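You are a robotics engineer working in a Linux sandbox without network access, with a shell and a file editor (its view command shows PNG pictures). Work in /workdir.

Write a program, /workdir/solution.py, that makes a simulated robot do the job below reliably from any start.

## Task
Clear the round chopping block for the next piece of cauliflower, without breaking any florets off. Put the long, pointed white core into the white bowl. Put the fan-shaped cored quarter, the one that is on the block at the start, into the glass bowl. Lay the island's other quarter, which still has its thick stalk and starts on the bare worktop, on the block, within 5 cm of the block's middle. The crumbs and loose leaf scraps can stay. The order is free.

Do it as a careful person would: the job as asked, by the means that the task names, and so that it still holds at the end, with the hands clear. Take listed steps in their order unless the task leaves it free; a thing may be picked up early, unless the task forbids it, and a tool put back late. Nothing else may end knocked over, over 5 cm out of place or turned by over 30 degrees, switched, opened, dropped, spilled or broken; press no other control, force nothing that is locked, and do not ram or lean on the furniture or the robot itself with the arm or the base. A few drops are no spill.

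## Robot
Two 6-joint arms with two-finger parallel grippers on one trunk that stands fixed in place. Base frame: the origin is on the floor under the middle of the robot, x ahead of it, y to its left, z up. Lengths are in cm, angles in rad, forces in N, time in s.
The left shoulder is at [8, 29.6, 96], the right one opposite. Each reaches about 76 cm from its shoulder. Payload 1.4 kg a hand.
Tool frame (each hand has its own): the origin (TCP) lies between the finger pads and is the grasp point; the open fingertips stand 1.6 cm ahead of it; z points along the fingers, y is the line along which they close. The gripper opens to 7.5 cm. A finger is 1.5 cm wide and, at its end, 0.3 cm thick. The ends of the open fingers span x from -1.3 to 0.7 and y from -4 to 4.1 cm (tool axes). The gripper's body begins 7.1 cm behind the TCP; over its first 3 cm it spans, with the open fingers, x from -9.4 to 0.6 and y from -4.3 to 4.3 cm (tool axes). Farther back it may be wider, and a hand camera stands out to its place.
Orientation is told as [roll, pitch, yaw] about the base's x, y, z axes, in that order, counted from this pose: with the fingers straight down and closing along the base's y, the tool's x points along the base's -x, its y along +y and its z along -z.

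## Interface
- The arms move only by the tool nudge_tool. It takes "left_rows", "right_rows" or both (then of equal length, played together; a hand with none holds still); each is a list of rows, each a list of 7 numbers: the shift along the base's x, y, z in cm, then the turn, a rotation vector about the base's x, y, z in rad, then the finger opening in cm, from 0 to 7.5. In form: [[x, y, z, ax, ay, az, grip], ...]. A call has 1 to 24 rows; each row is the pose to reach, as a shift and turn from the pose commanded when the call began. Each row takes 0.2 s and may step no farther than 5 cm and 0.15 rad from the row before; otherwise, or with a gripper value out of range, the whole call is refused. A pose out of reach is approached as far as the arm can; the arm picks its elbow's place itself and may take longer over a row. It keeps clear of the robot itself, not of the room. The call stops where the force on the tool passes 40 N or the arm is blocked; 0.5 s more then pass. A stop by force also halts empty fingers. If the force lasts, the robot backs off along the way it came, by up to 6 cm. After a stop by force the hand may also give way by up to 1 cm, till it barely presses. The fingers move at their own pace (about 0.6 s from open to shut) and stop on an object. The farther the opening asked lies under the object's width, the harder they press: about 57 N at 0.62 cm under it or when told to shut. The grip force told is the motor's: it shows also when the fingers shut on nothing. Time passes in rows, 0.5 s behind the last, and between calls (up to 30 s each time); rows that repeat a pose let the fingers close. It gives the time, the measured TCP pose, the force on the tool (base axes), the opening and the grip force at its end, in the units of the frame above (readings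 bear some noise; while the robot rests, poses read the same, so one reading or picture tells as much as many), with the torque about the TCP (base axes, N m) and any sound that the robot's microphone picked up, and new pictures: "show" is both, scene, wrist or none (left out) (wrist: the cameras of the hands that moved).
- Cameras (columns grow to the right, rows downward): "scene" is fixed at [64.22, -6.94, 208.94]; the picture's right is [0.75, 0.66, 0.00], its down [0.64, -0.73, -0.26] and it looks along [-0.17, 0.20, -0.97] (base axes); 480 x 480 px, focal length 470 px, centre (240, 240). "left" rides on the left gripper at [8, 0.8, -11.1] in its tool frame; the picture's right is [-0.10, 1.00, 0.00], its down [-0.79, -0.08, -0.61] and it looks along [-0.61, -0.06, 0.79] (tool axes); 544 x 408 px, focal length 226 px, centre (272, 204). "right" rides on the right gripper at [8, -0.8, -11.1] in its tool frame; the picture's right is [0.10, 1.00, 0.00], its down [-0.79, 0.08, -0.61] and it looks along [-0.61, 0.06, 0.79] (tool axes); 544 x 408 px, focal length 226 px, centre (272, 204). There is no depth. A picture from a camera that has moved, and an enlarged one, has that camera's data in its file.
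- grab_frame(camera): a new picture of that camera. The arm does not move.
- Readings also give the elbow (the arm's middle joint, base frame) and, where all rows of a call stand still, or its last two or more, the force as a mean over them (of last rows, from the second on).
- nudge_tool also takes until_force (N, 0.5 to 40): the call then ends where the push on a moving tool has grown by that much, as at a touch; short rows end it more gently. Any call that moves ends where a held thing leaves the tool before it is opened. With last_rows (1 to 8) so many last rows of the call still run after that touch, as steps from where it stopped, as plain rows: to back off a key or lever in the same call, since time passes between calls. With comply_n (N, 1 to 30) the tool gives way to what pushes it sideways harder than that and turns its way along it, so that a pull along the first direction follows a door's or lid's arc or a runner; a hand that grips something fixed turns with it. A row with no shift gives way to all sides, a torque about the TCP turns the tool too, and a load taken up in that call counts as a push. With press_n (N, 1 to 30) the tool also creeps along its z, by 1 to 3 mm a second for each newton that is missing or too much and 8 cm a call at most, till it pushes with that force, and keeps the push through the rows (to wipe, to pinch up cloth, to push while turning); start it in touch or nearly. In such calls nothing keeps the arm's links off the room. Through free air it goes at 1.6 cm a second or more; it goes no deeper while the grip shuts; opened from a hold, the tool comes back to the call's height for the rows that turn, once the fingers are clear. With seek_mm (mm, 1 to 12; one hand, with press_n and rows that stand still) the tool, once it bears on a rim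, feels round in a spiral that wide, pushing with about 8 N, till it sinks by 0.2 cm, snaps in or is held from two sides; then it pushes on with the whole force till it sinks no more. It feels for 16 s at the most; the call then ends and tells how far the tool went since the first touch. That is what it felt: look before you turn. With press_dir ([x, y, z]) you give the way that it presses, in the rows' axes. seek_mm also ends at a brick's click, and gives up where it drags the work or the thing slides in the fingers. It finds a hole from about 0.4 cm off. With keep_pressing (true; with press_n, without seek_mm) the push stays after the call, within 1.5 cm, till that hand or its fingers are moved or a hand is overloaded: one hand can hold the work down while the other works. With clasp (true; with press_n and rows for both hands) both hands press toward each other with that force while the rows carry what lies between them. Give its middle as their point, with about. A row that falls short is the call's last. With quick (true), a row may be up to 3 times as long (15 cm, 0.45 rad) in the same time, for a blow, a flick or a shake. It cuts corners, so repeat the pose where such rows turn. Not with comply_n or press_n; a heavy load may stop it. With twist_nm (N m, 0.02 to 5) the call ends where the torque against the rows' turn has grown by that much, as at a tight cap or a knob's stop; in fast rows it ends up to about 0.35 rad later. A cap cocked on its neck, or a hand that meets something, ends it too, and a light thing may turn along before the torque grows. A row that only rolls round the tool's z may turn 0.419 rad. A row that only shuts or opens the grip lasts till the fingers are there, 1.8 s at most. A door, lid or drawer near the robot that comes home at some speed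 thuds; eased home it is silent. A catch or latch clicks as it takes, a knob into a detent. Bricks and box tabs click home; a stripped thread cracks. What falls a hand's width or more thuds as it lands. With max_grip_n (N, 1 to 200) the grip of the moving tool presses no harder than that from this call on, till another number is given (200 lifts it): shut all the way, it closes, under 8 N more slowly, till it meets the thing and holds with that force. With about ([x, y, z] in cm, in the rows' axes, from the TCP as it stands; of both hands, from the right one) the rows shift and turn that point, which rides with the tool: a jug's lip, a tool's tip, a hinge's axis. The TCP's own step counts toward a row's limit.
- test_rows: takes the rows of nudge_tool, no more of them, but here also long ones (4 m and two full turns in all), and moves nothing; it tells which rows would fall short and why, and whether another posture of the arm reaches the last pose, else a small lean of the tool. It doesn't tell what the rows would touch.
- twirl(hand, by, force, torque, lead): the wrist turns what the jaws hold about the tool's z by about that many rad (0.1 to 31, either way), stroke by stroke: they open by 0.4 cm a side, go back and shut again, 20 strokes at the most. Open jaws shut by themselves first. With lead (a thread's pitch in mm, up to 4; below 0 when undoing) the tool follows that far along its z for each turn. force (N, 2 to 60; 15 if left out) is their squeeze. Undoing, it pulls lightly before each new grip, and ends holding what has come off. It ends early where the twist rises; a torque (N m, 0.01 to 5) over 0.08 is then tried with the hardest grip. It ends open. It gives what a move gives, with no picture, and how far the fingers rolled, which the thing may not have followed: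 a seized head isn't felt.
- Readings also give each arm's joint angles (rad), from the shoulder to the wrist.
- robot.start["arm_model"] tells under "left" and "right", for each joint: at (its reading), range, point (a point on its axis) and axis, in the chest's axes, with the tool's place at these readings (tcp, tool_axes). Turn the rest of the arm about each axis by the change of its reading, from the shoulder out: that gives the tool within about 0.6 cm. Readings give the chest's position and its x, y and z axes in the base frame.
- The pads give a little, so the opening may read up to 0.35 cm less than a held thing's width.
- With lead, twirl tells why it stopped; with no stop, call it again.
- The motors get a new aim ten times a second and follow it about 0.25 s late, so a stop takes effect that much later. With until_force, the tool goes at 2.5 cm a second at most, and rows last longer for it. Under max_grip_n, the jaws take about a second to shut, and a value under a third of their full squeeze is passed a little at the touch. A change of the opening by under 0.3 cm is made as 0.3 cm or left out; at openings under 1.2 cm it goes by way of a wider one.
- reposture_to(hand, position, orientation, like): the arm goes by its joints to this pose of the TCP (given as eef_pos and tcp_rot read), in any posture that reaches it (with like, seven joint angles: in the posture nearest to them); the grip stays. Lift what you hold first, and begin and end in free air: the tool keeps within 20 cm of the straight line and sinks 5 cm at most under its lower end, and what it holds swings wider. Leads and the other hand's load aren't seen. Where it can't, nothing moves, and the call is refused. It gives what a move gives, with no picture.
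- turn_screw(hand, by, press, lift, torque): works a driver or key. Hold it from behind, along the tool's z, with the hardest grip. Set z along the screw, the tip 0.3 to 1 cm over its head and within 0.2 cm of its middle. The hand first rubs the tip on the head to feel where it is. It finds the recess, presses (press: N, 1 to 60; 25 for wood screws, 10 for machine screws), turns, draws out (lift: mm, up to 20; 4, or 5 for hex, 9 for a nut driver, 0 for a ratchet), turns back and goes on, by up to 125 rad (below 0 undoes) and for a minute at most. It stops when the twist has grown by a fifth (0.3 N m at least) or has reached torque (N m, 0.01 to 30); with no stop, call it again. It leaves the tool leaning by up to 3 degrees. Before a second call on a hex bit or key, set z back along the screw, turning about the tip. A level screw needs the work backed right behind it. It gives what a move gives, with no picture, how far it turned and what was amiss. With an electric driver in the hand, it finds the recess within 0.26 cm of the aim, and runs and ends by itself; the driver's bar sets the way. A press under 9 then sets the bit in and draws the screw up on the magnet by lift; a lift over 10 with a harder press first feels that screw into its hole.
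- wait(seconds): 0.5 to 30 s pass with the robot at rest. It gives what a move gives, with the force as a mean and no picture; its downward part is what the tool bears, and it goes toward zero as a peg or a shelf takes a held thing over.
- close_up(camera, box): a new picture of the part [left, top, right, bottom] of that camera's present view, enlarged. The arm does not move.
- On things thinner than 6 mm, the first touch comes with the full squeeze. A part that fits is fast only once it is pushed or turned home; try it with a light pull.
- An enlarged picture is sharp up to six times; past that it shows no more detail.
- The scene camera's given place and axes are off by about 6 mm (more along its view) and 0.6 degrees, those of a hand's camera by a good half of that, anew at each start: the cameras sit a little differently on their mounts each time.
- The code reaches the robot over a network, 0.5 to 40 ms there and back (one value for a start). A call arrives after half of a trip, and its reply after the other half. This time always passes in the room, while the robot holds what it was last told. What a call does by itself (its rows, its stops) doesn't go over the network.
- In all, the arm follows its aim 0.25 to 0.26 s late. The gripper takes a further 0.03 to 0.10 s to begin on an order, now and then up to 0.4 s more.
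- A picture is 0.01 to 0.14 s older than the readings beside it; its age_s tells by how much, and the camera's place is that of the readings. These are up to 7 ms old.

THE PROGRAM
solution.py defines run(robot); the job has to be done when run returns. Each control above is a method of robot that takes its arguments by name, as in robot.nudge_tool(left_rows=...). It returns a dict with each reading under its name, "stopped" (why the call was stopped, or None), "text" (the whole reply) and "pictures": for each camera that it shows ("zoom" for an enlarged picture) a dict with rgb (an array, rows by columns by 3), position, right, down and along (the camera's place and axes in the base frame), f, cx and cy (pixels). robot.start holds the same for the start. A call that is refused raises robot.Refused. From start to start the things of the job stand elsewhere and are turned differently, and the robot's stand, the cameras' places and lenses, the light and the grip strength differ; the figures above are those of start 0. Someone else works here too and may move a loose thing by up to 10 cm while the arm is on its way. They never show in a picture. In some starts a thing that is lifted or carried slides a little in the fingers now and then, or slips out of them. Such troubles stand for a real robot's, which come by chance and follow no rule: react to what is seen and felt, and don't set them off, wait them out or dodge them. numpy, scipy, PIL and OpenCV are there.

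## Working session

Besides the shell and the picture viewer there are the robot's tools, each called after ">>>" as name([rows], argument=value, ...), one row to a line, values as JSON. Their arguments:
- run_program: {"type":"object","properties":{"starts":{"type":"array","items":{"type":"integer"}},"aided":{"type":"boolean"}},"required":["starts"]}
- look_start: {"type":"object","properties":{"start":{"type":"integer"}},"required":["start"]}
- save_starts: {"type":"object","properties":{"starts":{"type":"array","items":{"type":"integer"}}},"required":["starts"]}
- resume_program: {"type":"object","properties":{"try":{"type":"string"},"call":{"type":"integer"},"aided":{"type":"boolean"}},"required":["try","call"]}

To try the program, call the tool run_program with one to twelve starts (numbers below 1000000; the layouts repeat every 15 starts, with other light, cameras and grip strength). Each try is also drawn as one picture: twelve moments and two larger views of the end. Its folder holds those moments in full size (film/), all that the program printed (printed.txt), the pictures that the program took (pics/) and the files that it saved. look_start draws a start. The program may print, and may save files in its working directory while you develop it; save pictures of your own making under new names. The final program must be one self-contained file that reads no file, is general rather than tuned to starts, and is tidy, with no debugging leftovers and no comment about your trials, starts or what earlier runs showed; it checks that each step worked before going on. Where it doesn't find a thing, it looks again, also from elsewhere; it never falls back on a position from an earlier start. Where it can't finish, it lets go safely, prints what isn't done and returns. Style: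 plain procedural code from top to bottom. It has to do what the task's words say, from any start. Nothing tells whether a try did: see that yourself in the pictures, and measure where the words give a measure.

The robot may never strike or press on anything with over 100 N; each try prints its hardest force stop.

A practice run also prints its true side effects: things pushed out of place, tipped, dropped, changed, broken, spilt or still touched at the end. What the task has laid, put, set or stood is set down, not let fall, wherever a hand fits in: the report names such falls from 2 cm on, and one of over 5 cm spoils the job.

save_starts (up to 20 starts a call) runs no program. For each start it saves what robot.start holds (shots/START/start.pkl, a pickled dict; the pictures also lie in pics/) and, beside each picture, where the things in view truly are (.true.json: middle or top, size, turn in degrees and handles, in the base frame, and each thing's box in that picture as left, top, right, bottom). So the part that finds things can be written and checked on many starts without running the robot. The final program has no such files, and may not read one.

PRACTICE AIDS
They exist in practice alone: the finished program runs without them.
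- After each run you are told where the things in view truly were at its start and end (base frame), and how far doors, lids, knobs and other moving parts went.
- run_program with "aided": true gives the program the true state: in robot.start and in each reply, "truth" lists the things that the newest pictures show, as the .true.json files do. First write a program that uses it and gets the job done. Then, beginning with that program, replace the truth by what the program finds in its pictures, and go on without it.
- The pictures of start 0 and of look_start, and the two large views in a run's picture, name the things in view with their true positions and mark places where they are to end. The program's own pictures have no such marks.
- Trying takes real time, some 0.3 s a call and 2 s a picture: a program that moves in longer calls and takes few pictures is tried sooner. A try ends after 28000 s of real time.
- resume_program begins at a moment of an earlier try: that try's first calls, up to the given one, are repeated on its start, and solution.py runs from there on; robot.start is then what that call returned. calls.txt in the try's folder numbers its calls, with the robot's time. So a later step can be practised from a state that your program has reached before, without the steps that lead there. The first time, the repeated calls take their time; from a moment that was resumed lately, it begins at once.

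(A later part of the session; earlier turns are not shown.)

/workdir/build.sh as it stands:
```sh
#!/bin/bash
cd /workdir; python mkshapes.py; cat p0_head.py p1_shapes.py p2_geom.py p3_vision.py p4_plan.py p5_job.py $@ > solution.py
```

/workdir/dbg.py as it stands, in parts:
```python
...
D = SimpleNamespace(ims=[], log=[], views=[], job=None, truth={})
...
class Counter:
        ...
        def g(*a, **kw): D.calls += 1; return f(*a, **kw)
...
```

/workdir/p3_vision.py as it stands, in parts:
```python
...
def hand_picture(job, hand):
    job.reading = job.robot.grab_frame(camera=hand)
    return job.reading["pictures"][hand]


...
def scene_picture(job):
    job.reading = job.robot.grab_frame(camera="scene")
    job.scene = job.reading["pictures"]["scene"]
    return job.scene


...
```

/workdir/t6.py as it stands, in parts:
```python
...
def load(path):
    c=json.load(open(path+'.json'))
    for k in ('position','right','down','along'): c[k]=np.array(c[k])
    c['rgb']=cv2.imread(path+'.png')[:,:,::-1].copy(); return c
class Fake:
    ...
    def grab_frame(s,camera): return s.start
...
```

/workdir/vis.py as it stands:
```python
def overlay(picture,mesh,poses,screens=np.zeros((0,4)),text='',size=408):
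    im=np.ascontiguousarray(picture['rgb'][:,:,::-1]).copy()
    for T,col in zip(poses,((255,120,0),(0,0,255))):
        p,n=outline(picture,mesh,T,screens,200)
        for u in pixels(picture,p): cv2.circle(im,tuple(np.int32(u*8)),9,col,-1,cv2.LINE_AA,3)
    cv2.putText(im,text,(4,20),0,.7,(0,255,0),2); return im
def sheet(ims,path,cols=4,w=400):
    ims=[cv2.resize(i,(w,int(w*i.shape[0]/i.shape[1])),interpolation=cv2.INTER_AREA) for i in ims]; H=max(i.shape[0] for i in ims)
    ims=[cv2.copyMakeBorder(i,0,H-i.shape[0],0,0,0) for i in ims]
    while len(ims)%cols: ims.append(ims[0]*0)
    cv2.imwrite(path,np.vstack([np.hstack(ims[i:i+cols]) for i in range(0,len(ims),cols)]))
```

```bash
cd /workdir && cat p3_vision.py
```

```text
# ---------------------------------------------------------------- fitting outlines

def camera_pose(picture):
    axes = np.column_stack([picture["right"], picture["down"], picture["along"]])
    return pose(picture["position"], Rotation.from_matrix(axes).as_rotvec())


def pixels(picture, points):
    """Where points, given in the camera's frame, show in the picture."""
    return picture["f"] * points[..., :2] / np.maximum(points[..., 2:], 1) + [picture["cx"] - 0.5, picture["cy"] - 0.5]


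def sample(image, places):
    flat = places.reshape(len(places), -1, 2).astype(np.float32)
    return cv2.remap(image, flat, None, cv2.INTER_LINEAR, borderMode=cv2.BORDER_REPLICATE).reshape(places.shape[:-1])


def log_colours(picture):
    return np.moveaxis(np.log(picture["rgb"].astype(np.float32) + 12), -1, 0)


def paleness(picture):
    """High on cauliflower, low on wood and in the dark."""
    red, green, blue = log_colours(picture)
    return 0.6 * blue + 0.8 * green - red


def outline(picture, mesh, placed, screens=np.zeros((0, 4)), count=130):
    """Points along the outline of a mesh that is placed in the camera's frame, with their outward
    normals in the picture. Screens are balls that may hide it."""
    corners = apply(placed, mesh[0])
    flat = pixels(picture, corners)
    faces = mesh[1][np.linalg.det(corners[mesh[1]]) < 0]
    starts, ends = faces.ravel(), np.roll(faces, -1, 1).ravel()
    rim = ~np.isin(starts * len(corners) + ends, ends * len(corners) + starts)
    starts, ends = starts[rim], ends[rim]
    along = flat[ends] - flat[starts]
    lengths = np.r_[0, np.cumsum(np.linalg.norm(along, axis=1))]
    marks = np.interp((np.arange(count) + 0.5) / count * lengths[-1], lengths, np.arange(len(lengths)))
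    edge, share = np.minimum(marks.astype(int), len(starts) - 1), (marks % 1)[:, None]
    points = corners[starts[edge]] * (1 - share) + corners[ends[edge]] * share
    normals = unit(along[edge, ::-1] * [-1, 1])
    places = pixels(picture, points)
    height, width = picture["rgb"].shape[:2]
    covered = np.zeros((height, width), np.float32)
    for triangle in np.int32(np.clip(flat[faces], -5000, 5000) * 8):
        cv2.fillConvexPoly(covered, triangle, 1, shift=3)
    seen = sample(covered, places + 2.5 * normals) < 0.5
    seen &= ((places > 4) & (places < [width - 5, height - 5])).all(1)
    reach = unit(points) @ screens[:, :3].T
    aside = (screens[:, :3] ** 2).sum(1) - reach ** 2
    before = (reach > 2) & (reach < np.linalg.norm(points, axis=1)[:, None])
    seen &= ~(before & (aside < np.maximum(screens[:, 3], 0.7) ** 2)).any(1)
    return points[seen], normals[seen]


def contrast(image, places, normals, gap):
    """From 0 to 1: how clearly the image falls off along the normals here. A rise counts less."""
    drop = sample(image, places - gap * normals) - sample(image, places + gap * normals)
    drop = np.maximum(drop, -0.4 * drop)
    return drop / (drop + 0.1)


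def pixel_rates(picture, points, centre):
    """How the points' pixels move with a step of the thing that they belong to."""
    steps = np.concatenate([np.tile(np.eye(3), (len(points), 1, 1)), np.cross(np.eye(3), (points - centre)[:, None])], 1)
    return (pixels(picture, points[:, None] + 1e-3 * steps) - pixels(picture, points)[:, None]) * 1e3


def refine(picture, image, mesh, placed, expected, prior, screens):
    """Draws the outline onto the nearest edges of the image. Returns the pose, its covariance and
    the share of the outline that then lies on an edge."""
    for window in (0.6, 0.45, 0.3, 0.22, 0.16, 0.16):
        points, normals = outline(picture, mesh, placed, screens)
        if len(points) < 25:
            return placed, prior, 0
        scale = picture["f"] / placed[2, 3]
        offsets = np.linspace(-2, 2, 41) * window
        places = pixels(picture, points)[:, None] + scale * offsets[:, None] * normals[:, None]
        strength = contrast(image, places, normals[:, None], max(1.2, 0.08 * scale))
        best = (strength / (1 - strength) * np.exp(-(offsets / window) ** 2 / 3)).argmax(1)
        misses, strength = offsets[best], strength[np.arange(len(best)), best]
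        weights = strength ** 2 / (1 + (1.5 * misses / window) ** 2) ** 2 / 0.15 ** 2
        rates = (pixel_rates(picture, points, placed[:3, 3]) * normals[:, None]).sum(-1) / scale
        covariance = np.linalg.inv(np.linalg.inv(prior) + rates.T * weights @ rates)
        pull = rates.T @ (weights * misses) - np.linalg.solve(prior, step_between(expected, placed))
        placed = nudged(placed, covariance @ pull)
    return placed, covariance, np.mean((strength > 0.33) & (np.abs(misses) < 0.2))


def fit(picture, image, mesh, expected, prior, screens):
    """Tries many poses that the prior allows and refines the most promising ones."""
    points, normals = outline(picture, mesh, expected, screens)
    if len(points) < 25:
        return expected, prior, 0
    scale = picture["f"] / expected[2, 3]
    draws = np.random.default_rng(0).normal(size=(12000, 6))
    steps = 1.2 * draws @ np.linalg.cholesky(prior).T
    moves = np.tensordot(steps, pixel_rates(picture, points, expected[:3, 3]), (1, 1))
    soft = cv2.GaussianBlur(image, (0, 0), 0.15 * scale)
    scores = contrast(soft, pixels(picture, points) + moves, normals, 0.3 * scale).mean(1) - 0.002 * (draws ** 2).sum(1)
    results = []
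    for _ in range(3):
        best = scores.argmax()
        results.append(refine(picture, image, mesh, nudged(expected, steps[best]), expected, prior, screens))
        scores[np.abs(moves - moves[best]).mean((1, 2)) < 0.4 * scale] -= 1
    return max(results, key=lambda result: result[2])


def screens_for(job, view, name):
    """Balls for the arms and the other pieces, in the frame of a camera."""
    balls = [np.column_stack(arm_balls(job, hand, read_joints(job, hand), job.reading[hand + "_width"])) for hand in SIDES]
    balls += [np.column_stack([apply(placed, 0.87 * job.meshes[other][0]), np.ones(len(job.meshes[other][0]))])
              for other, placed in job.pieces.items() if other != name]
    balls = np.vstack(balls)
    return np.column_stack([apply(np.linalg.inv(view), balls[:, :3]), balls[:, 3]])


# ---------------------------------------------------------------- the filter

def turned_covariance(covariance, by):
    turn = np.kron(np.eye(2), by[:3, :3])
    return turn @ covariance @ turn.T


def set_piece(job, name, placed, covariance):
    """Starts the estimate of the piece in work afresh."""
    job.pieces[name] = placed
    job.covariance[PIECE] = job.covariance[:, PIECE] = 0
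    job.covariance[PIECE, PIECE] = covariance


def loosen(job, part, spread):
    job.covariance[part, part] += np.diag(np.square(spread))


def update(job, picture, image, mesh, in_view, screens, least):
    """Fits the mesh about its expected pose, in_view(state), and corrects the state by the fit.
    Returns the pose in the camera's frame, or None if too little of the outline was found."""
    expected = in_view(job.state)
    trials = np.array([in_view(job.state + step) for step in 1e-4 * np.eye(len(job.state))])
    rates = step_between(expected, trials).T / 1e-4
    prior = rates @ job.covariance @ rates.T + 1e-6 * np.eye(6)
    placed, covariance, share = fit(picture, image, mesh, expected, prior, screens)
    if share < least:
        return None
    gain = job.covariance @ rates.T @ np.linalg.inv(prior)
    job.state = job.state + gain @ step_between(expected, placed)
    job.state[PIECE] = 0
    job.covariance = job.covariance - gain @ (prior - covariance) @ gain.T
    return placed


def allow_for_play(job, hand):
    """The joint offsets change a little as the arm moves."""
    joints = read_joints(job, hand)
    moved = min(np.linalg.norm(joints - job.last_joints[hand]), 1)
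    loosen(job, JOINTS[hand], JOINT_SPREAD * (0.05 + 0.3 * np.sqrt(moved)))
    job.last_joints[hand] = joints


def hand_picture(job, hand):
    job.reading = job.robot.grab_frame(camera=hand)
    return job.reading["pictures"][hand]


def calibrate_camera(job, hand, picture):
    """Finds how the camera sits on its mount from the open fingers."""
    def in_view(state):
        return np.linalg.inv(pose(state[MOUNT[hand]]) @ job.mounts[hand])

    darkness = -0.5 * log_colours(picture)[0]
    if update(job, picture, darkness, finger_mesh(), in_view, np.zeros((0, 4)), 0.5) is not None:
        job.calibrated.add(hand)


def look(job, hand, name, held=False):
    """Corrects the estimates by a picture of the piece from the hand. Tells whether it was seen."""
    picture = hand_picture(job, hand)
    if hand not in job.calibrated and job.reading[hand + "_width"] > OPEN - 0.1:
        calibrate_camera(job, hand, picture)
    joints = read_joints(job, hand)
    allow_for_play(job, hand)

    def camera(state):
        carrier = np.eye(4) if held else true_pose(job, hand, joints, state)
        return carrier @ pose(state[MOUNT[hand]]) @ job.mounts[hand]

    def in_view(state):
        return np.linalg.inv(camera(state)) @ nudged(job.in_hand if held else job.pieces[name], state[PIECE])

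    screens = screens_for(job, true_pose(job, hand) @ job.mounts[hand], name)
    placed = update(job, picture, paleness(picture), job.meshes[name], in_view, screens, 0.6)
    if placed is not None and held:
        job.in_hand = camera(job.state) @ placed
    elif placed is not None:
        job.pieces[name] = camera(job.state) @ placed
    return placed is not None


# ---------------------------------------------------------------- the scene camera

def scene_picture(job):
    job.reading = job.robot.grab_frame(camera="scene")
    job.scene = job.reading["pictures"]["scene"]
    return job.scene


def close_up(job, point, radius):
    """An enlarged scene picture around a point of the world."""
    local = apply(np.linalg.inv(camera_pose(job.scene)), point[None])[0]
    half = job.scene["f"] * radius / local[2]
    middle = np.clip(pixels(job.scene, local), half, np.array(job.scene["rgb"].shape[1::-1]) - half)
    box = np.r_[middle - half, middle + half].astype(int).tolist()
    return job.robot.close_up(camera="scene", box=box)["pictures"]["zoom"]


def from_above(picture, image, height, margin=0):
    """The image redrawn on a level plane over the reach of the arms, and the places of its cells."""
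    x, y = np.meshgrid(np.arange(22 - margin, 100 + margin, CELL), np.arange(-80 - margin, 80 + margin, CELL), indexing="ij")
    places = np.dstack([x, y, np.full_like(x, height)])
    source = pixels(picture, apply(np.linalg.inv(camera_pose(picture)), places)).astype(np.float32)
    return cv2.remap(image, source, None, cv2.INTER_LINEAR, borderValue=np.nan), places[..., :2]


def find_circle(picture, name):
    """The middle of the block or of a bowl, by the change of colour across its rim; None if unseen."""
    height, radius, gap, least, response = {
        "block": (BLOCK_TOP, BLOCK_RADIUS, 0.6, 0.35, lambda inner, on, outer: (inner - outer) / 0.25),
        "white bowl": (100.5, 10.25, 0.8, 0.45, lambda inner, on, outer: (outer - inner) / 0.4),
        "glass bowl": (100.8, 9.9, 0.9, 0.19, lambda inner, on, outer: (np.minimum(inner, outer) - on) / 0.2)}[name]
    red, _, blue = log_colours(picture)
    border = int((radius + gap) / CELL) + 2
    brown, places = from_above(picture, cv2.GaussianBlur(red - blue, (0, 0), 0.6), height, border * CELL)
    rows, columns = np.array(brown.shape) - 2 * border
    score = 0
    for angle in np.linspace(0, 2 * np.pi, 72, endpoint=False):
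        corners = border + np.outer([radius - gap, radius, radius + gap], [np.cos(angle), np.sin(angle)]) / CELL
        bands = [brown[i:i + rows, j:j + columns] for i, j in np.round(corners).astype(int)]
        score = score + np.nan_to_num(np.clip(response(*bands), 0, 1)) / 72
    score = cv2.GaussianBlur(score, (0, 0), 1.5)
    i, j = np.unravel_index(score.argmax(), score.shape)
    return places[i + border, j + border] if score[i, j] > least else None


def find_vessels(job):
    """Looks for the bowls, and for the block until it is known. Returns the names of those seen."""
    picture = scene_picture(job)
    found = {name: find_circle(picture, name) for name in ("block",) + BOWLS if name in BOWLS or name not in job.places}
    found = {name: place for name, place in found.items() if place is not None}
    job.places.update(found)
    return set(found)


def pale_spots(job):
    """Middles and inner radii of the pale patches on the wood, outside the white bowl."""
    pale, places = from_above(job.scene, cv2.GaussianBlur(paleness(job.scene), (0, 0), 0.7), BLOCK_TOP)
    from_block, from_bowl = (np.linalg.norm(places - job.places[name], axis=2) for name in ("block", "white bowl"))
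    on_block = from_block < BLOCK_RADIUS - 0.5
    wood = np.where(on_block, np.nanmedian(pale[on_block]), np.nanmedian(pale[(from_bowl > 12) & (from_bowl < 22) & ~on_block]))
    white = np.nanmedian(pale[from_bowl < 8])
    mask = (pale > wood + 0.35 * (white - wood)) & (from_bowl > 11)
    labels, _ = ndimage.label(ndimage.binary_fill_holes(ndimage.binary_opening(mask, iterations=2)))
    small = [False] + [max(part.stop - part.start for part in box) * CELL < 35 for box in ndimage.find_objects(labels)]
    depth = cv2.GaussianBlur(ndimage.distance_transform_edt(np.array(small)[labels]) * CELL, (0, 0), 1)
    peaks = (depth == ndimage.maximum_filter(depth, 17)) & (depth > 0.8)
    return [(np.r_[place, BLOCK_TOP], radius) for place, radius in zip(places[peaks], depth[peaks])]


def rest_turns(corners):
    """Turns that bring the piece near each of the ways in which it can lie."""
    downs = directions(160)
    heights = (downs @ corners.T).max(1)
    lowest_near = np.where(downs @ downs.T > 0.88, heights, np.inf).min(1)
    downs = downs[heights < lowest_near + 0.25]
    return pose(turn=unit(np.cross(downs, [0, 0, -1])) * np.arccos(-downs[:, 2:]))


def match_piece(job, picture, name, spot, turns, tilt_spread):
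    """The best fit of a piece that lies about this spot in one of the turns, at any yaw: its pose
    in the world, the pose's covariance and the share of its outline that was found."""
    view, mesh, image = camera_pose(picture), job.meshes[name], paleness(picture)
    to_view, ray = np.linalg.inv(view), spot - view[:3, 3]
    scale = picture["f"] / np.linalg.norm(ray)
    soft = cv2.GaussianBlur(image, (0, 0), 0.2 * scale)
    shifts = np.mgrid[-3:3.1:0.4, -3:3.1:0.4].reshape(2, -1).T
    floor = ground(job, spot[:2])
    floor = floor if floor == BLOCK_TOP else ground(job, (spot + ray * (96 - spot[2]) / ray[2])[:2])
    trials = []
    for turn in turns:
        height = floor - apply(turn, mesh[0])[:, 2].min()
        for yaw in np.linspace(0, 2 * np.pi, 30, endpoint=False):
            placed = to_view @ pose(spot + ray * (height - spot[2]) / ray[2], (0, 0, yaw)) @ turn
            points, normals = outline(picture, mesh, placed, count=70)
            scores = contrast(soft, pixels(picture, points) + scale * shifts[:, None], normals, 0.35 * scale).sum(1)
            shift = view[:3, :2] @ shifts[scores.argmax()]
            trials.append((scores.max() / max(len(points), 50), pose(shift - ray * shift[2] / ray[2]) @ view @ placed))
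    prior = turned_covariance(np.diag(np.square([0.5, 0.5, 0.15, tilt_spread, tilt_spread, 0.12])), to_view)
    screens = screens_for(job, view, name)
    best = sorted(trials, key=lambda trial: -trial[0])[:2 + len(turns) // 3]
    placed, covariance, share = max((fit(picture, image, mesh, to_view @ placed, prior, screens) for _, placed in best),
                                    key=lambda result: result[2])
    return view @ placed, turned_covariance(covariance, view), share


def find_piece(job, name, spots):
    """Looks for the piece at the pale spots of its size, the likeliest first."""
    last = job.pieces.pop(name, job.last_seen.get(name))
    smallest, largest = (0.8, 2.9) if name == "core" else (2.4, 6.5)
    spots = [spot for spot, radius in spots if smallest < radius < largest
             and all(np.linalg.norm(spot[:2] - other[:2, 3]) > 5 for other in job.pieces.values())]
    if last is None:
        spots.sort(key=lambda spot: abs(np.linalg.norm(spot[:2] - job.places["block"]) - 28 * (name == "stalk quarter")))
    else:
        spots.sort(key=lambda spot: np.linalg.norm(spot[:2] - last[:2, 3]))
    pictures, results = {}, [(None, None, 0)]
    for turns, tilt_spread, handicap in (([np.eye(4)], 0.035, 0), (rest_turns(job.meshes[name][0]), 0.15, 0.06)):
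        for index, spot in enumerate(spots[:3]):
            if results[-1][2] < 0.85:
                if index not in pictures:
                    pictures[index] = close_up(job, spot, 12)
                placed, covariance, share = match_piece(job, pictures[index], name, spot, turns, tilt_spread)
                results.append((placed, covariance, share - handicap))
    placed, covariance, share = max(results, key=lambda result: result[2])
    if share > 0.68:
        job.pieces[name] = job.last_seen[name] = placed
        job.doubts[name] = covariance + np.diag(np.square([0.15, 0.15, 0.1, 0.01, 0.01, 0.01]))
    return share > 0.68
```

```bash
cd /workdir && cat p4_plan.py p5_job.py dbg.py
```

```text
# ---------------------------------------------------------------- planning

def ground(job, places, widen=0.0):
    """The height of the worktop, the block or a bowl's inside at these places."""
    height = np.where(np.linalg.norm(places - job.places["block"], axis=-1) < BLOCK_RADIUS, BLOCK_TOP, WORKTOP)
    for bowl in BOWLS:
        radius = np.linalg.norm(places - job.places[bowl], axis=-1) + widen
        height = np.maximum(height, np.interp(radius, BOWL_RADII, BOWL_HEIGHTS, right=WORKTOP))
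    return height


def distance_table(radii, heights):
    """Signed distances to a round solid on the worktop, by radius and by height over 80 cm, in mm steps."""
    radius, height = np.mgrid[0:50:0.1, 80:140:0.1]
    solid = height < np.interp(radius, radii, heights, right=WORKTOP)
    return 0.1 * (ndimage.distance_transform_edt(~solid) - ndimage.distance_transform_edt(solid))


def clearance(job, centres, radii, ignore=None):
    """The least gap between the balls and the room, the pieces and the robot's trunk."""
    height = centres[..., 2]
    gaps = np.minimum(height - WORKTOP, np.maximum(centres[..., 0] - 12, height - 100))
    for name, place in job.places.items():
        radius = np.linalg.norm(centres[..., :2] - place, axis=-1)
        cells = np.minimum(10 * radius + 0.5, 499).astype(int), np.clip(10 * height - 799.5, 0, 599).astype(int)
        gaps = np.minimum(gaps, job.tables[name][cells])
    normals = directions(60).T
    for name, placed in job.pieces.items():
        if name != ignore:
            near = np.linalg.norm(centres - placed[:3, 3], axis=-1) < 20
            extents = (apply(placed, job.meshes[name][0]) @ normals).max(0)
            gaps[near] = np.minimum(gaps[near], (centres[near] @ normals - extents).max(-1))
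    return (gaps - radii).min(-1)


def arm_clearance(job, hand, joints, opening, ignore=None):
    """The arm's clearance, less a margin that grows with the distance from the fingertips."""
    centres, radii = arm_balls(job, hand, joints, opening)
    fingertips = centres[..., :4, :].mean(-2, keepdims=True)
    margins = np.minimum(0.15 * np.linalg.norm(centres - fingertips, axis=-1) - 0.6, 1.0)
    return clearance(job, centres, radii + margins, ignore)


def shortfall(value, wanted):
    """From 0 where the value is as wanted to 1 where it is 0, and steeply on from there."""
    lack = np.maximum(1 - value / wanted, 0)
    return lack ** 2 + 10 * np.maximum(lack - 1, 0)


def tool_pose(position, closing, ahead):
    closing = unit(closing)
    ahead = unit(ahead - closing * (ahead @ closing))
    return pose(position, Rotation.from_matrix(np.column_stack([np.cross(closing, ahead), closing, ahead])).as_rotvec())


def quarter_grasps(job, name):
    """Tool poses in the world that pinch a quarter, with the width that they grip and their cost."""
    for row in np.array(GRASPS[name]):
        tool = job.pieces[name] @ tool_pose(row[:3] / 10, row[3:6], row[6:9])
        for angle in np.linspace(-row[9], row[9], 2 * int(row[9] / 8) + 1):
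            yield tool @ pose(turn=(0, np.radians(angle), 0)), row[10] / 10, row[11] + 0.5 * (angle / max(row[9], 15)) ** 2


def core_grasps(job, name):
    """The same for the core: across its middle, as deep as its support allows, best square to a flat side."""
    placed = job.pieces[name]
    floor = apply(placed, job.meshes[name][0])[:, 2].min()
    flat = min(CORE_FLATS @ placed[:3, :3].T, key=lambda normal: abs(normal[2]))
    heading = np.arctan2(flat[1], flat[0])
    best_tilt = 0.7 * np.arcsin(flat[2]) if abs(flat[2]) < 0.5 else 0
    tips = gripper_balls(OPENINGS[name])[:4]
    for yaw, tilt, side in product(np.arange(-0.6, 0.61, 0.15), np.arange(-0.25, 0.5, 0.12), (1, -1)):
        closing = apply(pose(turn=(0, 0, heading + yaw)) @ pose(turn=(0, -best_tilt - tilt, 0)), np.array([[side, 0, 0]]))[0]
        tools = tool_pose(placed[:3, 3], closing, np.array([0, 0, -1])) @ pose(turn=np.outer(np.arange(-0.9, 0.91, 0.15), [0, 1, 0]))
        tools = tools @ pose((0.3, 0, 0))
        depth = (apply(tools, tips[:, :3])[..., 2] - tips[:, 3]).min(1) - floor - 0.35
        tools[:, :3, 3] -= tools[:, :3, 2] * (depth / tools[:, 2, 2])[:, None]
        for tool in tools:
            yield tool, 3.5, (yaw / 0.35) ** 2 + (tilt / 0.2) ** 2


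def twisting(name, tools, placed):
    """A cost for the torque with which the piece's weight would turn it between the fingers."""
    lever = np.cross(placed[..., :3, 3] - tools[..., :3, 3], tools[..., :3, 1])[..., 2]
    return (0.03 if name == "core" else 0.4) * lever ** 2


def pick_costs(job, hand, name, tools):
    """How awkward it is for the arm to bring the hand to each of these grasps and lift the piece."""
    joints = joints_for(job, hand, np.array([tools, backed(tools, 3), backed(tools, 6), pose((0, 0, 2)) @ tools]))
    room, gap = joint_room(joints).min(0), arm_clearance(job, hand, joints, OPENINGS[name], name).min(0)
    costs = 3 * shortfall(room, 0.22) + 3 * shortfall(gap, 0.8) + twisting(name, tools, job.pieces[name])
    for failed in job.failed[name]:
        costs += 1.5 * (np.linalg.norm(step_between(tools, job.pieces[name] @ failed) * [1, 1, 1, 4, 4, 4], axis=1) < 2.5)
    return np.where((room > 0.03) & (gap > 0), costs, np.inf)


def plan_release(job, hand, name, in_hand, target, effort=1):
    """The tool pose in which to set the piece down at the target, and its cost."""
    corners, lying = job.meshes[name][0], job.last_seen[name]
    in_bowl = any(np.array_equal(target, job.places[bowl]) for bowl in BOWLS)
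    base = np.array([6, 30 * SIDES[hand]])
    swing = np.arctan2(*(target - base)[::-1]) - np.arctan2(*(lying[:2, 3] - base)[::-1])
    start = nudged(lying, np.r_[target - lying[:2, 3], 0, 0, 0, swing])
    lowest = ground(job, target) - (apply(lying, corners)[:, 2].min() - lying[2, 3])
    tilt_weight = 25 if not in_bowl else 0 if name == "core" else 2
    spread = np.array([2, 2, 1, 0.6, 0.6, 0.7] if in_bowl else [0.7, 0.7, 0, 0.15, 0.15, 0.5])
    rng = np.random.default_rng(0)
    elite = np.zeros((1, 6))
    for width_of_search in (1, 0.5, 0.3, 0.17, 0.1):
        steps = np.vstack([elite, rng.choice(elite, 150 * effort) + width_of_search * spread * rng.normal(size=(150 * effort, 6))])
        placed = nudged(start, steps)
        points = apply(placed, corners)
        fall = np.maximum(steps[:, 2] - 1, 0)
        placed[:, 2, 3] += (ground(job, points[..., :2], 0.4) - points[..., 2]).max(1) + fall
        tools = placed @ np.linalg.inv(in_hand)
        joints = joints_for(job, hand, np.array([tools, backed(tools, 3.5), backed(tools, 7), pose((0, 0, 3)) @ tools]))
        tilt = np.arccos(np.clip(placed[:, 2, :3] @ lying[2, :3], -1, 1))
        costs = (np.maximum(placed[:, 2, 3] - lowest, 0) + 2 * fall + tilt_weight * tilt ** 2 + twisting(name, tools, placed)
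                 + (0.1 if in_bowl else 0.4) * (steps[:, :2] ** 2).sum(1) + 4 * shortfall(joint_room(joints).min(0) - 0.03, 0.17)
                 + 5 * shortfall(arm_clearance(job, hand, joints, OPENINGS[name], name).min(0), 0.9))
        order = np.argsort(costs)[:8]
        elite = steps[order]
    return tools[order[0]], costs[order[0]]


def plan_transfer(job, name, target, hands):
    """The cheapest way for one of the hands to bring the piece to the target; None if there is none."""
    tools, widths, own_costs = map(np.array, zip(*(core_grasps if name == "core" else quarter_grasps)(job, name)))
    best = SimpleNamespace(name=None, cost=40)
    for hand in hands:
        costs = own_costs + pick_costs(job, hand, name, tools)
        for _ in range(12):
            index = costs.argmin()
            if costs[index] > best.cost:
                break
            grasp = np.linalg.inv(job.pieces[name]) @ tools[index]
            release, more = plan_release(job, hand, name, np.linalg.inv(grasp), target)
            if costs[index] + more < best.cost:
                best = SimpleNamespace(name=name, hand=hand, grasp=grasp, width=widths[index], release=release,
                                       cost=costs[index] + more, release_cost=more)
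            costs[np.linalg.norm(step_between(tools, tools[index]) * [1, 1, 1, 5, 5, 5], axis=1) < 1.2] = np.inf
    return best if best.name else None


def raised(job, hand, tool, rise):
    """Joints for the tool this much higher, tipped up and drawn in as far as the arm needs for it."""
    outward = unit((tool[:3, 3] - [6, 30 * SIDES[hand], 0]) * [1, 1, 0])
    tips, pulls = np.mgrid[0:1.3:0.04, 0:8:1.0].reshape(2, -1, 1)
    steps = np.hstack([[0, 0, rise] - pulls * outward, tips * np.cross(outward, [0, 0, 1])])
    joints = joints_for(job, hand, nudged(tool, steps))
    wanted = np.clip(joint_room(joints_for(job, hand, tool)), 0.02 + 0.01 * rise, 0.15)
    return joints[np.argmin(tips[:, 0] + 0.15 * pulls[:, 0] + 100 * np.maximum(wanted - joint_room(joints), 0))]


def plan_path(job, hand, goal, carried=None):
    """Joint corners of the lowest clear way to the goal's joints: up, across and down."""
    start = read_joints(job, hand)
    ends = true_pose(job, hand, np.array([start, goal]))
    best, best_lack = None, np.inf
    for height in np.arange(ends[:, 2, 3].min(), 128, 1.5):
        rises = np.maximum(height - ends[:, 2, 3], 0)
        corners = np.array([start, raised(job, hand, ends[0], rises[0]), raised(job, hand, ends[1], rises[1]), goal])
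        joints = np.linspace(corners[:-1], corners[1:], 16, axis=1)
        gaps = arm_clearance(job, hand, joints, job.opening[hand], carried)
        if carried:
            points = apply(true_pose(job, hand, joints) @ job.in_hand, job.meshes[carried][0])
            gaps = np.minimum(gaps, clearance(job, points, 0, carried))
        wanted = np.array([min(gaps[0, 0], 2) - 0.3, 2.2, min(gaps[2, -1], 2) - 0.3])
        lack = np.maximum(wanted - gaps.min(1), 0).sum()
        if lack < best_lack - 0.05:
            best, best_lack = corners, lack
        if lack == 0:
            break
    return best


# ---------------------------------------------------------------- moving

def send(job, hand, tools, **options):
    """Moves the hand through these tool poses, as they would read. Tells whether nothing stopped it."""
    start = read_pose(job, hand)
    for first in range(0, len(tools), 24):
        part = tools[first:first + 24]
        rows = [step + [job.opening[hand]] for step in step_between(start, part).tolist()]
        job.reading = job.robot.nudge_tool(**{hand + "_rows": rows}, **options)
        if job.reading["stopped"]:
            return False
        start = part[-1]
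    return True


def follow(job, hand, corners, stride):
    """Moves by the joints from where the arm is through these corners, the stride in cm a row."""
    path, start = [], read_joints(job, hand)
    for corner in corners:
        tools = forward(hand, np.linspace(start, corner, 21))[0]
        steps = step_between(tools[:-1], tools[1:])
        length = 20 * max(np.linalg.norm(steps[:, :3], axis=1).max(), 28 * np.linalg.norm(steps[:, 3:], axis=1).max())
        path += list(np.linspace(start, corner, int(length / stride) + 2)[1:])
        start = corner
    return send(job, hand, forward(hand, np.array(path))[0])


def error_to(job, hand, joints):
    """How far the hand is from where it is at these joints, a degree counting as 0.15 cm."""
    step = step_between(read_pose(job, hand), forward(hand, joints)[0])
    return np.linalg.norm(step * [1, 1, 1, 8.6, 8.6, 8.6])


def settle(job, hand, joints, stride=1.0, tolerance=0.25, tries=3):
    """Goes to these joints and makes up for what the soft arm falls short."""
    joints = np.clip(joints, LOWEST, HIGHEST)
    for _ in range(tries):
        if error_to(job, hand, joints) > tolerance and not follow(job, hand, [joints], stride):
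            return False
    return True


def travel(job, hand, joints, carried=None):
    corners = plan_path(job, hand, joints, carried)
    stride = 2.0 if carried else 3.5
    if not (settle(job, hand, corners[1], stride, 1.0, 2) and follow(job, hand, corners[2:], stride)):
        return False
    return settle(job, hand, joints, 1.0, 0.5, 2) and error_to(job, hand, joints) < 3


def set_opening(job, hand, opening, **options):
    job.opening[hand] = opening
    return send(job, hand, np.array([read_pose(job, hand)] * 3), **options)


def parked(hand):
    return np.array([0.7 * SIDES[hand], -0.65, 1.75, 1.1, 0, 0])


def park(job, hand):
    """Takes the hand up and aside, out of the scene camera's view of the island."""
    if job.places:
        travel(job, hand, parked(hand))
    else:
        tool = pose((-3, 0, 0)) @ true_pose(job, hand)
        follow(job, hand, [raised(job, hand, tool, rise) for rise in np.linspace(0, 114 - tool[2, 3], 5)[1:]] + [parked(hand)], 3.5)


# ---------------------------------------------------------------- picking up and setting down

def viewpoint(job, hand, tool):
    """Joints for a first look along the way to a grasp, well clear of everything."""
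    for distance, rise in product((11, 8), range(0, 12, 2)):
        joints = raised(job, hand, backed(tool, distance), rise)
        if arm_clearance(job, hand, joints, OPEN) > 1.8:
            break
    return joints


def reach_in(job, plan):
    """Brings the open fingers around the piece, looking on the way. Tells whether they got there."""
    hand, name = plan.hand, plan.name
    lay = job.pieces[name]
    for distance in (6, 3.5, 1.7, 0):
        for _ in range(3):
            tool = backed(job.pieces[name] @ plan.grasp, distance)
            if not settle(job, hand, joints_for(job, hand, tool), 0.6, 0.15):
                return False
            loosen(job, PIECE, [0.2, 0.2, 0.1, 0.03, 0.03, 0.03] if distance < 3 else [0.03] * 3 + [0.003] * 3)
            if not look(job, hand, name) or np.linalg.norm(step_between(lay, job.pieces[name])[:2]) > 3:
                return False
            miss = (np.linalg.inv(backed(job.pieces[name] @ plan.grasp, distance)) @ true_pose(job, hand))[:3, 3]
            if (np.abs(miss) < ([0.5, 0.2, 0.5] if distance < 6 else 1)).all():
                break
    return (np.abs(miss) < 0.8).all()


def is_holding(job, plan):
    return plan.width - 1.5 < job.reading[plan.hand + "_width"] < job.opening_before - 0.05


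def pick(job, plan, target):
    """Grips the piece and lifts it a little. Returns the plan as it was carried out, or None."""
    hand, name = plan.hand, plan.name
    set_piece(job, name, job.pieces[name], job.doubts[name])
    for _ in range(3):
        if not (travel(job, hand, viewpoint(job, hand, job.pieces[name] @ plan.grasp)) and look(job, hand, name)):
            return None
        before, plan = plan, plan_transfer(job, name, target, [hand])
        if plan is None:
            return None
        if np.linalg.norm(step_between(before.grasp, plan.grasp) * [1, 1, 1, 8, 8, 8]) < 3:
            break
    job.opening[hand] = job.opening_before = OPENINGS[name]
    if reach_in(job, plan):
        job.last_seen[name] = job.pieces[name]
        job.in_hand = np.linalg.inv(true_pose(job, hand)) @ job.pieces[name]
        set_opening(job, hand, 0, max_grip_n=GRIP_FORCE)
        if is_holding(job, plan) and settle(job, hand, raised(job, hand, true_pose(job, hand), 3), 0.6, 0.5) and is_holding(job, plan):
            job.pieces.pop(name)
            return plan
    job.failed[name].append(plan.grasp)
    let_go(job, plan)
    return None


def look_at_held(job, plan):
    """Finds how the piece sits between the fingers now."""
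    job.covariance[PIECE] = job.covariance[:, PIECE] = 0
    loosen(job, PIECE, [0.5, 0.3, 0.5, 0.1, 0.15, 0.1])
    return look(job, plan.hand, plan.name, held=True)


def lower(job, hand, joints):
    """Lowers what the hand holds until the hand no longer follows."""
    goal = forward(hand, joints)[0]
    settle(job, hand, inverse(hand, pose((0, 0, 2.5)) @ goal), 1.0, 0.4)
    top = read_pose(job, hand)[2, 3]
    for count in range(1, 12):
        here = read_pose(job, hand)
        moved = send(job, hand, pose(np.outer([1, 2, 3], [0, 0, -0.25])) @ here)
        print(f"   low {0.75 * count - top + read_pose(job, hand)[2, 3]:.1f} dz {read_pose(job, hand)[2, 3] - goal[2, 3]:.1f} F {job.reading[hand + '_contact_force'][2]:.0f}", end="")
        if not moved or 0.75 * count - (top - read_pose(job, hand)[2, 3]) > 2.5:
            break
    print()


def let_go(job, plan):
    """Opens the fingers and draws them back out."""
    hand = plan.hand
    set_opening(job, hand, OPENINGS[plan.name])
    tool = true_pose(job, hand)
    follow(job, hand, [raised(job, hand, backed(tool, distance), 0) for distance in (2.5, 5, 7.5)], 0.6)
    job.opening[hand] = OPEN


def place(job, plan, goal):
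    """Carries the piece to its goal and sets it down."""
    hand, name = plan.hand, plan.name
    look_at_held(job, plan)
    for _ in range(3):
        target = job.places[goal]
        release, _ = plan_release(job, hand, name, job.in_hand, target, 4)
        bottom = apply(release @ job.in_hand, job.meshes[name][0])[:, 2].min()
        rise = BOWL_HEIGHTS[-1] + 1.5 - bottom if goal in BOWLS else 3
        if not (travel(job, hand, raised(job, hand, release, rise), name) and is_holding(job, plan)):
            break
        before = job.in_hand
        look_at_held(job, plan)
        find_vessels(job)
        if np.linalg.norm(job.places[goal] - target) < 1 and np.linalg.norm(step_between(before, job.in_hand) * [1, 1, 1, 5, 5, 5]) < 1:
            lower(job, hand, joints_for(job, hand, release))
            break
    job.pieces[name] = job.last_seen[name] = true_pose(job, hand) @ job.in_hand
    let_go(job, plan)


# ---------------------------------------------------------------- the job

def start_job(robot):
    job = SimpleNamespace(robot=robot, reading=robot.start, places={}, pieces={}, last_seen={}, doubts={},
                          calibrated=set(), in_hand=None, scene=None, state=np.zeros(27))
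    job.covariance = np.diag(np.square(np.r_[JOINT_SPREAD, JOINT_SPREAD, [0.25] * 6, 1, 1, 0.3, [0] * 6]))
    job.meshes = {name: piece_mesh(name) for name in GOALS}
    job.failed = {name: [] for name in GOALS}
    job.tables = {name: distance_table(BOWL_RADII, BOWL_HEIGHTS) for name in BOWLS}
    job.tables["block"] = distance_table([0, BLOCK_RADIUS], [BLOCK_TOP, BLOCK_TOP])
    job.opening = {hand: OPEN for hand in SIDES}
    job.last_joints = {hand: read_joints(job, hand) for hand in SIDES}
    job.mounts = {hand: np.linalg.inv(read_pose(job, hand)) @ camera_pose(robot.start["pictures"][hand]) for hand in SIDES}
    return job


def run(robot):
    job = start_job(robot)
    for hand in SIDES:
        park(job, hand)
    todo = list(GOALS)
    for _ in range(6):
        find_vessels(job)
        spots = pale_spots(job)
        for name in todo:
            find_piece(job, name, spots)
        name = todo[0]
        plan = plan_transfer(job, name, job.places[GOALS[name]], list(SIDES))
        held = pick(job, plan, job.places[GOALS[name]])
        if held:
            place(job, held, GOALS[name])
            todo.remove(name)
        park(job, plan.hand)
        if not todo:
            break


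# DEBUG
import pickle
exec(open('/workdir/vis.py').read())
np.set_printoptions(suppress=True, linewidth=200)
D = SimpleNamespace(ims=[], log=[], views=[], job=None, truth={})
TN = {'cored quarter': 'cored cauliflower quarter', 'core': 'cauliflower core', 'stalk quarter': 'cauliflower quarter'}
def say(*a): D.log.append(' '.join(str(x) for x in a)); open('log.txt', 'a').write(D.log[-1] + '\n')
def wrap(name, after):
    old = globals()[name]
    def new(*a, **k):
        r = old(*a, **k); after(r, *a, **k); return r
    globals()[name] = new
def truth(job, name):
    for t in job.reading.get('truth', []):
        if t['name'] == TN.get(name, name): return f"T{t['centre']} y{t['yaw']} t{t['tilt']}"
    return ''
def ncall(): return D.calls
def a_fit(r, picture, image, mesh, expected, prior, screens): D.last = (picture, mesh, expected, r, screens, prior)
wrap('fit', a_fit)
def a_update(r, job, picture, image, mesh, *a):
    p, m, e, (T, cov, share), sc, prior = D.last
    D.ims.append(overlay(p, m, [e, T], sc, f'{len(D.ims)} {share:.2f}')); D.share = share; D.step = step_between(e, T)
    D.views.append(dict(picture=p, n=len(m[0]), expected=e, placed=T, share=share, screens=sc, prior=prior, truth=job.reading.get('truth'), state=job.state.copy(), q={h: read_joints(job, h) for h in SIDES}))
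    if len(m[0]) < 20: say(' fingers', f'{share:.2f}', job.state[12:18].round(2))
wrap('update', a_update)
def a_look(r, job, hand, name, held=False):
    rel = job.in_hand if held else np.linalg.inv(true_pose(job, hand)) @ job.pieces[name]
    miss = (np.linalg.inv(D.plan.grasp) @ np.linalg.inv(rel)) if D.plan else np.eye(4)
    say(f' look#{len(D.ims)-1} c{D.calls} {D.share:.2f} step', D.step[:3].round(1), f'{np.degrees(np.linalg.norm(D.step[3:])):.0f}d miss', miss[:3, 3].round(2), np.degrees(step_between(np.eye(4), miss)[3:]).round(), 'dq', np.degrees(job.state[JOINTS[hand]]).round(1), f"w{job.reading[hand+'_width']}", truth(job, name))
wrap('look', a_look)
def a_plan(p, job, name, target, hands):
    if p is None: return say('plan None', name)
    D.plan = p; G = job.pieces[name] @ p.grasp; P = p.release @ np.linalg.inv(p.grasp)
    say(f"plan {name} {p.hand} {p.cost:.1f}/{p.release_cost:.1f} g{(p.grasp[:3,3]*10).round().astype(int)} z{G[:3,2].round(2)} y{G[:3,1].round(2)} rel z {P[2,3]:.1f} tilt {np.degrees(np.arccos(np.clip(P[2,2],-1,1))):.0f}")
wrap('plan_transfer', a_plan)
def a_send(r, job, hand, tools, **k):
    if not r: say(f' STOP c{D.calls}', job.reading['stopped'], job.reading[hand + '_contact_force'])
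wrap('send', a_send)
wrap('set_opening', lambda r, job, hand, o, **k: say(f" grip {o} c{D.calls} w{job.reading[hand+'_width']} F{job.reading[hand+'_grip_force']}"))
wrap('travel', lambda r, job, hand, q, *a: None if r else say(f' travel failed c{D.calls} err {error_to(job, hand, q):.1f}', read_joints(job, hand).round(2), q.round(2)))
def a_match(r, job, picture, name, spot, turns, ts):
    D.ims.append(overlay(picture, job.meshes[name], [np.linalg.inv(camera_pose(picture)) @ r[0]], text=f'{len(D.ims)} {name[:5]} {r[2]:.2f}'))
    say(f' match#{len(D.ims)-1} {name} {len(turns)} {r[2]:.2f}', r[0][:3, 3].round(1), f'tilt {np.degrees(np.arccos(np.clip(r[0][2,2],-1,1))):.0f}', truth(job, name))
wrap('match_piece', a_match)
wrap('find_vessels', lambda r, job: say(f' vessels c{D.calls}', {k[:5]: v.round(1).tolist() for k, v in job.places.items() if k in r}))
wrap('pick', lambda r, job, *a: say(f'pick c{D.calls}', bool(r)))
wrap('place', lambda r, job, plan, *a: say(f'placed c{D.calls}', job.pieces.get(plan.name, np.eye(4))[:3, 3].round(1)))
class Counter:
    def __init__(s, r): s.r = r; s.start = r.start; s.Refused = r.Refused
    def __getattr__(s, k):
        f = getattr(s.r, k)
        def g(*a, **kw): D.calls += 1; return f(*a, **kw)
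        return g
_run = run
def run(robot):
    D.calls = 0; D.plan = None
    try: _run(Counter(robot))
    finally:
        say('calls', D.calls)
        for i in range(0, len(D.ims), 20): sheet(D.ims[i:i + 20], f'fits{i // 20}.png', 5, 320)
        pickle.dump(D.views, open('views.pkl', 'wb'))
```

>>> run_program(starts=[13], aided=true)

```text
start 13: the program crashed; ended at 7 s after 4 calls; force stops 0; side effects: none; picture: runs/011_start13/film.png
truly, at the start (base frame, cm): cauliflower core middle [56.2, 44.8, 102.0], turned 90.0 degrees; white bowl middle [70.0, 8.0, 95.9], turned 90.0 degrees; cored cauliflower quarter middle [55.4, 26.8, 105.4], turned 90.0 degrees; glass bowl middle [42.7, -9.6, 96.1], turned 80.0 degrees; cauliflower quarter middle [40.0, 18.9, 98.4], turned -90.0 degrees; chopping block top [60.0, 40.0, 99.2], turned 90.0 degrees; small leaf scrap middle [49.2, 37.6, 99.5], turned 90.0 degrees; cauliflower floret middle [39.6, 24.4, 95.1], turned -90.0 degrees; green leaf scrap middle [48.8, 32.9, 99.7], turned 90.0 degrees; cauliflower floret middle [37.3, 21.0, 94.0], turned -90.0 degrees; cauliflower floret middle [42.3, 21.4, 93.9], turned -90.0 degrees; cauliflower floret middle [37.2, 17.4, 94.4], turned -90.0 degrees; cauliflower floret middle [52.5, 28.6, 104.6], turned 90.0 degrees; cauliflower floret middle [37.8, 16.0, 96.5], turned -90.0 degrees; cauliflower floret middle [42.8, 17.6, 94.2], turned -90.0 degrees; cauliflower floret middle [53.5, 27.0, 102.0], turned 90.0 degrees
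truly, at the end (base frame, cm): cauliflower core middle [56.2, 44.8, 102.0], turned 90.0 degrees; white bowl middle [70.0, 8.0, 95.9], turned 90.0 degrees; cored cauliflower quarter middle [55.4, 26.8, 105.4], turned 90.0 degrees; glass bowl middle [42.7, -9.6, 96.1], turned 80.0 degrees; cauliflower quarter middle [40.0, 18.9, 98.4], turned -90.0 degrees; chopping block top [60.0, 40.0, 99.2], turned 90.0 degrees; small leaf scrap middle [49.2, 37.6, 99.5], turned 90.0 degrees; cauliflower crumb middle [46.7, 30.6, 99.4], turned 90.0 degrees; green leaf scrap middle [48.8, 32.9, 99.7], turned 90.0 degrees; cauliflower floret middle [39.6, 24.4, 95.1], turned -90.0 degrees; cauliflower floret middle [37.3, 21.0, 94.0], turned -90.0 degrees; cauliflower floret middle [52.5, 28.6, 104.6], turned 90.0 degrees; cauliflower floret middle [42.3, 21.4, 93.9], turned -90.0 degrees; cauliflower floret middle [37.2, 17.4, 94.4], turned -90.0 degrees; cauliflower floret middle [37.8, 16.0, 96.5], turned -90.0 degrees; cauliflower floret middle [53.5, 27.0, 102.0], turned 90.0 degrees
Traceback (most recent call last):
  File "solution.py", line 1062, in run
    try: _run(Counter(robot))
         ~~~~^^^^^^^^^^^^^^^^
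  File "solution.py", line 994, in run
    find_piece(job, name, spots)
    ~~~~~~~~~~^^^^^^^^^^^^^^^^^^
  File "solution.py", line 606, in find_piece
    placed, covariance, share = match_piece(job, pictures[index], name, spot, turns, tilt_spread)
                                ~~~~~~~~~~~^^^^^^^^^^^^^^^^^^^^^^^^^^^^^^^^^^^^^^^^^^^^^^^^^^^^^^
  File "solution.py", line 1016, in new
    r = old(*a, **k); after(r, *a, **k); return r
  File "solution.py", line 583, in match_piece
    screens = screens_for(job, view, name)
  File "solution.py", line 396, in screens_for
    balls = [np.column_stack(arm_balls(job, hand, read_joints(job, hand), job.reading[hand + "_width"])) for hand in SIDES]
                                                  ~~~~~~~~~~~^^^^^^^^^^^
  File "solution.py", line 248, in read_joints
    return inverse(hand, read_pose(job, hand))
                         ~~~~~~~~~^^^^^^^^^^^
  File "solution.py", line 243, in read_pose
    turn = Rotation.from_euler("xyz", job.reading[hand + "_tcp_rot"]) * Rotation.from_rotvec([0, np.pi, 0])
                                      ~~~~~~~~~~~^^^^^^^^^^^^^^^^^^^
KeyError: 'left_tcp_rot'
```

```bash
cd /workdir && python - <<'E'
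import re
s=open('p3_vision.py').read()
s=s.replace('''def hand_picture(job, hand):
    job.reading = job.robot.grab_frame(camera=hand)
    return job.reading["pictures"][hand]


''','')
s=s.replace("picture = hand_picture(job, hand)",'picture = job.robot.grab_frame(camera=hand)["pictures"][hand]')
s=s.replace('''def scene_picture(job):
    job.reading = job.robot.grab_frame(camera="scene")
    job.scene = job.reading["pictures"]["scene"]
    return job.scene


''','')
s=s.replace('picture = scene_picture(job)','picture = job.scene = job.robot.grab_frame(camera="scene")["pictures"]["scene"]')
open('p3_vision.py','w').write(s)
s=open('dbg.py').read()
s=s.replace("for t in job.reading.get('truth', []):","for t in D.truth:")
s=s.replace("truth=job.reading.get('truth')","truth=D.truth")
s=s.replace("def g(*a, **kw): D.calls += 1; return f(*a, **kw)","""def g(*a, **kw):
            D.calls += 1; r = f(*a, **kw)
            if r.get('pictures'): D.truth = r.get('truth', [])
            return r""")
open('dbg.py','w').write(s)
E
./build.sh dbg.py; cat runs/011_start13/calls.txt | cut -c1-200; python -c "
import json;d=json.load(open('shots/0/pics/000_scene.true.json'));print(d if isinstance(d,dict) else d[:3])" | cut -c1-900
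```

```text
1 3.2 s nudge_tool
2 6.9 s nudge_tool
3 6.9 s grab_frame
4 7.1 s close_up
{'time_s': 0.0, 'things': [{'name': 'cauliflower core', 'centre': [61.2, 49.8, 102.0], 'size': [11.5, 4.0, 5.6], 'yaw': 90.0, 'tilt': 0, 'foot_top_z': [99.2, 104.8], 'box': [358, 167, 396, 201]}, {'name': 'white bowl', 'centre': [75.0, 13.0, 95.9], 'size': [20.6, 20.1, 9.1], 'yaw': 90.0, 'tilt': 0, 'foot_top_z': [91.4, 100.5], 'box': [286, 285, 376, 376]}, {'name': 'cored cauliflower quarter', 'centre': [60.4, 31.8, 105.4], 'size': [7.3, 6.9, 3.3], 'yaw': 90.0, 'tilt': 0, 'foot_top_z': [103.7, 107.0], 'box': [321, 207, 351, 238]}, {'name': 'glass bowl', 'centre': [49.2, -2.5, 96.1], 'size': [21.0, 20.5, 9.4], 'yaw': 74.0, 'tilt': 0, 'foot_top_z': [91.4, 100.8], 'box': [156, 263, 247, 354]}, {'name': 'cauliflower quarter', 'centre': [45.0, 23.9, 98.4], 'size': [8.7, 5.3, 5.8], 'yaw': -90.0, 'tilt': 0, 'foot_top_z': [95.5, 101.3], 'box': [247, 204, 273, 231]}, {'name': 'chopping block', 't
```

>>> run_program(starts=[13], aided=true)

```text
start 13: the program ran to its end; ended at 184 s after 146 calls; force stops 0; side effects: none; picture: runs/012_start13/film.png
truly, at the start (base frame, cm): cauliflower core middle [56.2, 44.8, 102.0], turned 90.0 degrees; white bowl middle [70.0, 8.0, 95.9], turned 90.0 degrees; cored cauliflower quarter middle [55.4, 26.8, 105.4], turned 90.0 degrees; glass bowl middle [42.7, -9.6, 96.1], turned 80.0 degrees; cauliflower quarter middle [40.0, 18.9, 98.4], turned -90.0 degrees; chopping block top [60.0, 40.0, 99.2], turned 90.0 degrees; small leaf scrap middle [49.2, 37.6, 99.5], turned 90.0 degrees; cauliflower floret middle [39.6, 24.4, 95.1], turned -90.0 degrees; green leaf scrap middle [48.8, 32.9, 99.7], turned 90.0 degrees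; cauliflower floret middle [37.3, 21.0, 94.0], turned -90.0 degrees; cauliflower floret middle [42.3, 21.4, 93.9], turned -90.0 degrees; cauliflower floret middle [37.2, 17.4, 94.4], turned -90.0 degrees; cauliflower floret middle [52.5, 28.6, 104.6], turned 90.0 degrees; cauliflower floret middle [37.8, 16.0, 96.5], turned -90.0 degrees; cauliflower floret middle [42.8, 17.6, 94.2], turned -90.0 degrees; cauliflower floret middle [53.5, 27.0, 102.0], turned 90.0 degrees
truly, at the end (base frame, cm): cauliflower core middle [67.8, 8.6, 95.6], turned 92.0 degrees; white bowl middle [67.2, 8.5, 95.9], turned 91.0 degrees; cored cauliflower quarter middle [42.9, -8.3, 98.2], turned -15.0 degrees; glass bowl middle [42.8, -9.5, 96.1], turned 78.0 degrees; cauliflower quarter middle [60.0, 40.5, 106.2], turned -74.0 degrees; chopping block top [60.0, 40.0, 99.2], turned 90.0 degrees; small leaf scrap middle [49.2, 37.6, 99.5], turned 90.0 degrees; cauliflower crumb middle [46.7, 30.6, 99.4], turned 90.0 degrees; green leaf scrap middle [48.8, 32.9, 99.7], turned 90.0 degrees; cauliflower floret middle [56.9, 41.9, 101.7], turned -74.0 degrees; cauliflower floret middle [58.2, 45.7, 103.0], turned -74.0 degrees; cauliflower floret middle [57.8, 38.3, 102.1], turned -74.0 degrees; cauliflower floret middle [58.7, 37.1, 104.2], turned -74.0 degrees; pale leaf rib middle [56.8, 34.3, 99.8], turned 90.0 degrees; cauliflower crumb middle [58.4, 37.1, 99.4], turned 90.0 degrees; cauliflower floret middle [61.6, 43.6, 101.8], turned -74.0 degrees
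truly, parts that move: west island top drawer slides from 0 (shut) to 420 (open) mm: 0 at the start, 0 to 0 on the way, 0 at the end
   low 0.3 dz 1.9 F 0   low 0.3 dz 1.2 F 1   low 0.4 dz 0.5 F -0   low 1.0 dz 0.4 F 2   low 1.7 dz 0.3 F 4   low 2.3 dz 0.1 F 4   low 2.9 dz -0.0 F 5
   low -0.3 dz 0.7 F 3   low -0.5 dz -0.3 F 2   low 0.1 dz -0.3 F 2   low 0.8 dz -0.4 F 2   low 1.6 dz -0.4 F 4   low 2.3 dz -0.4 F 5   low 3.0 dz -0.5 F 5
   low -0.2 dz 1.6 F 1   low -0.4 dz 0.7 F 1   low -0.2 dz 0.1 F 0   low 0.5 dz 0.1 F 3   low 1.2 dz 0.0 F 3   low 1.9 dz -0.0 F 4   low 2.6 dz -0.1 F 3
```

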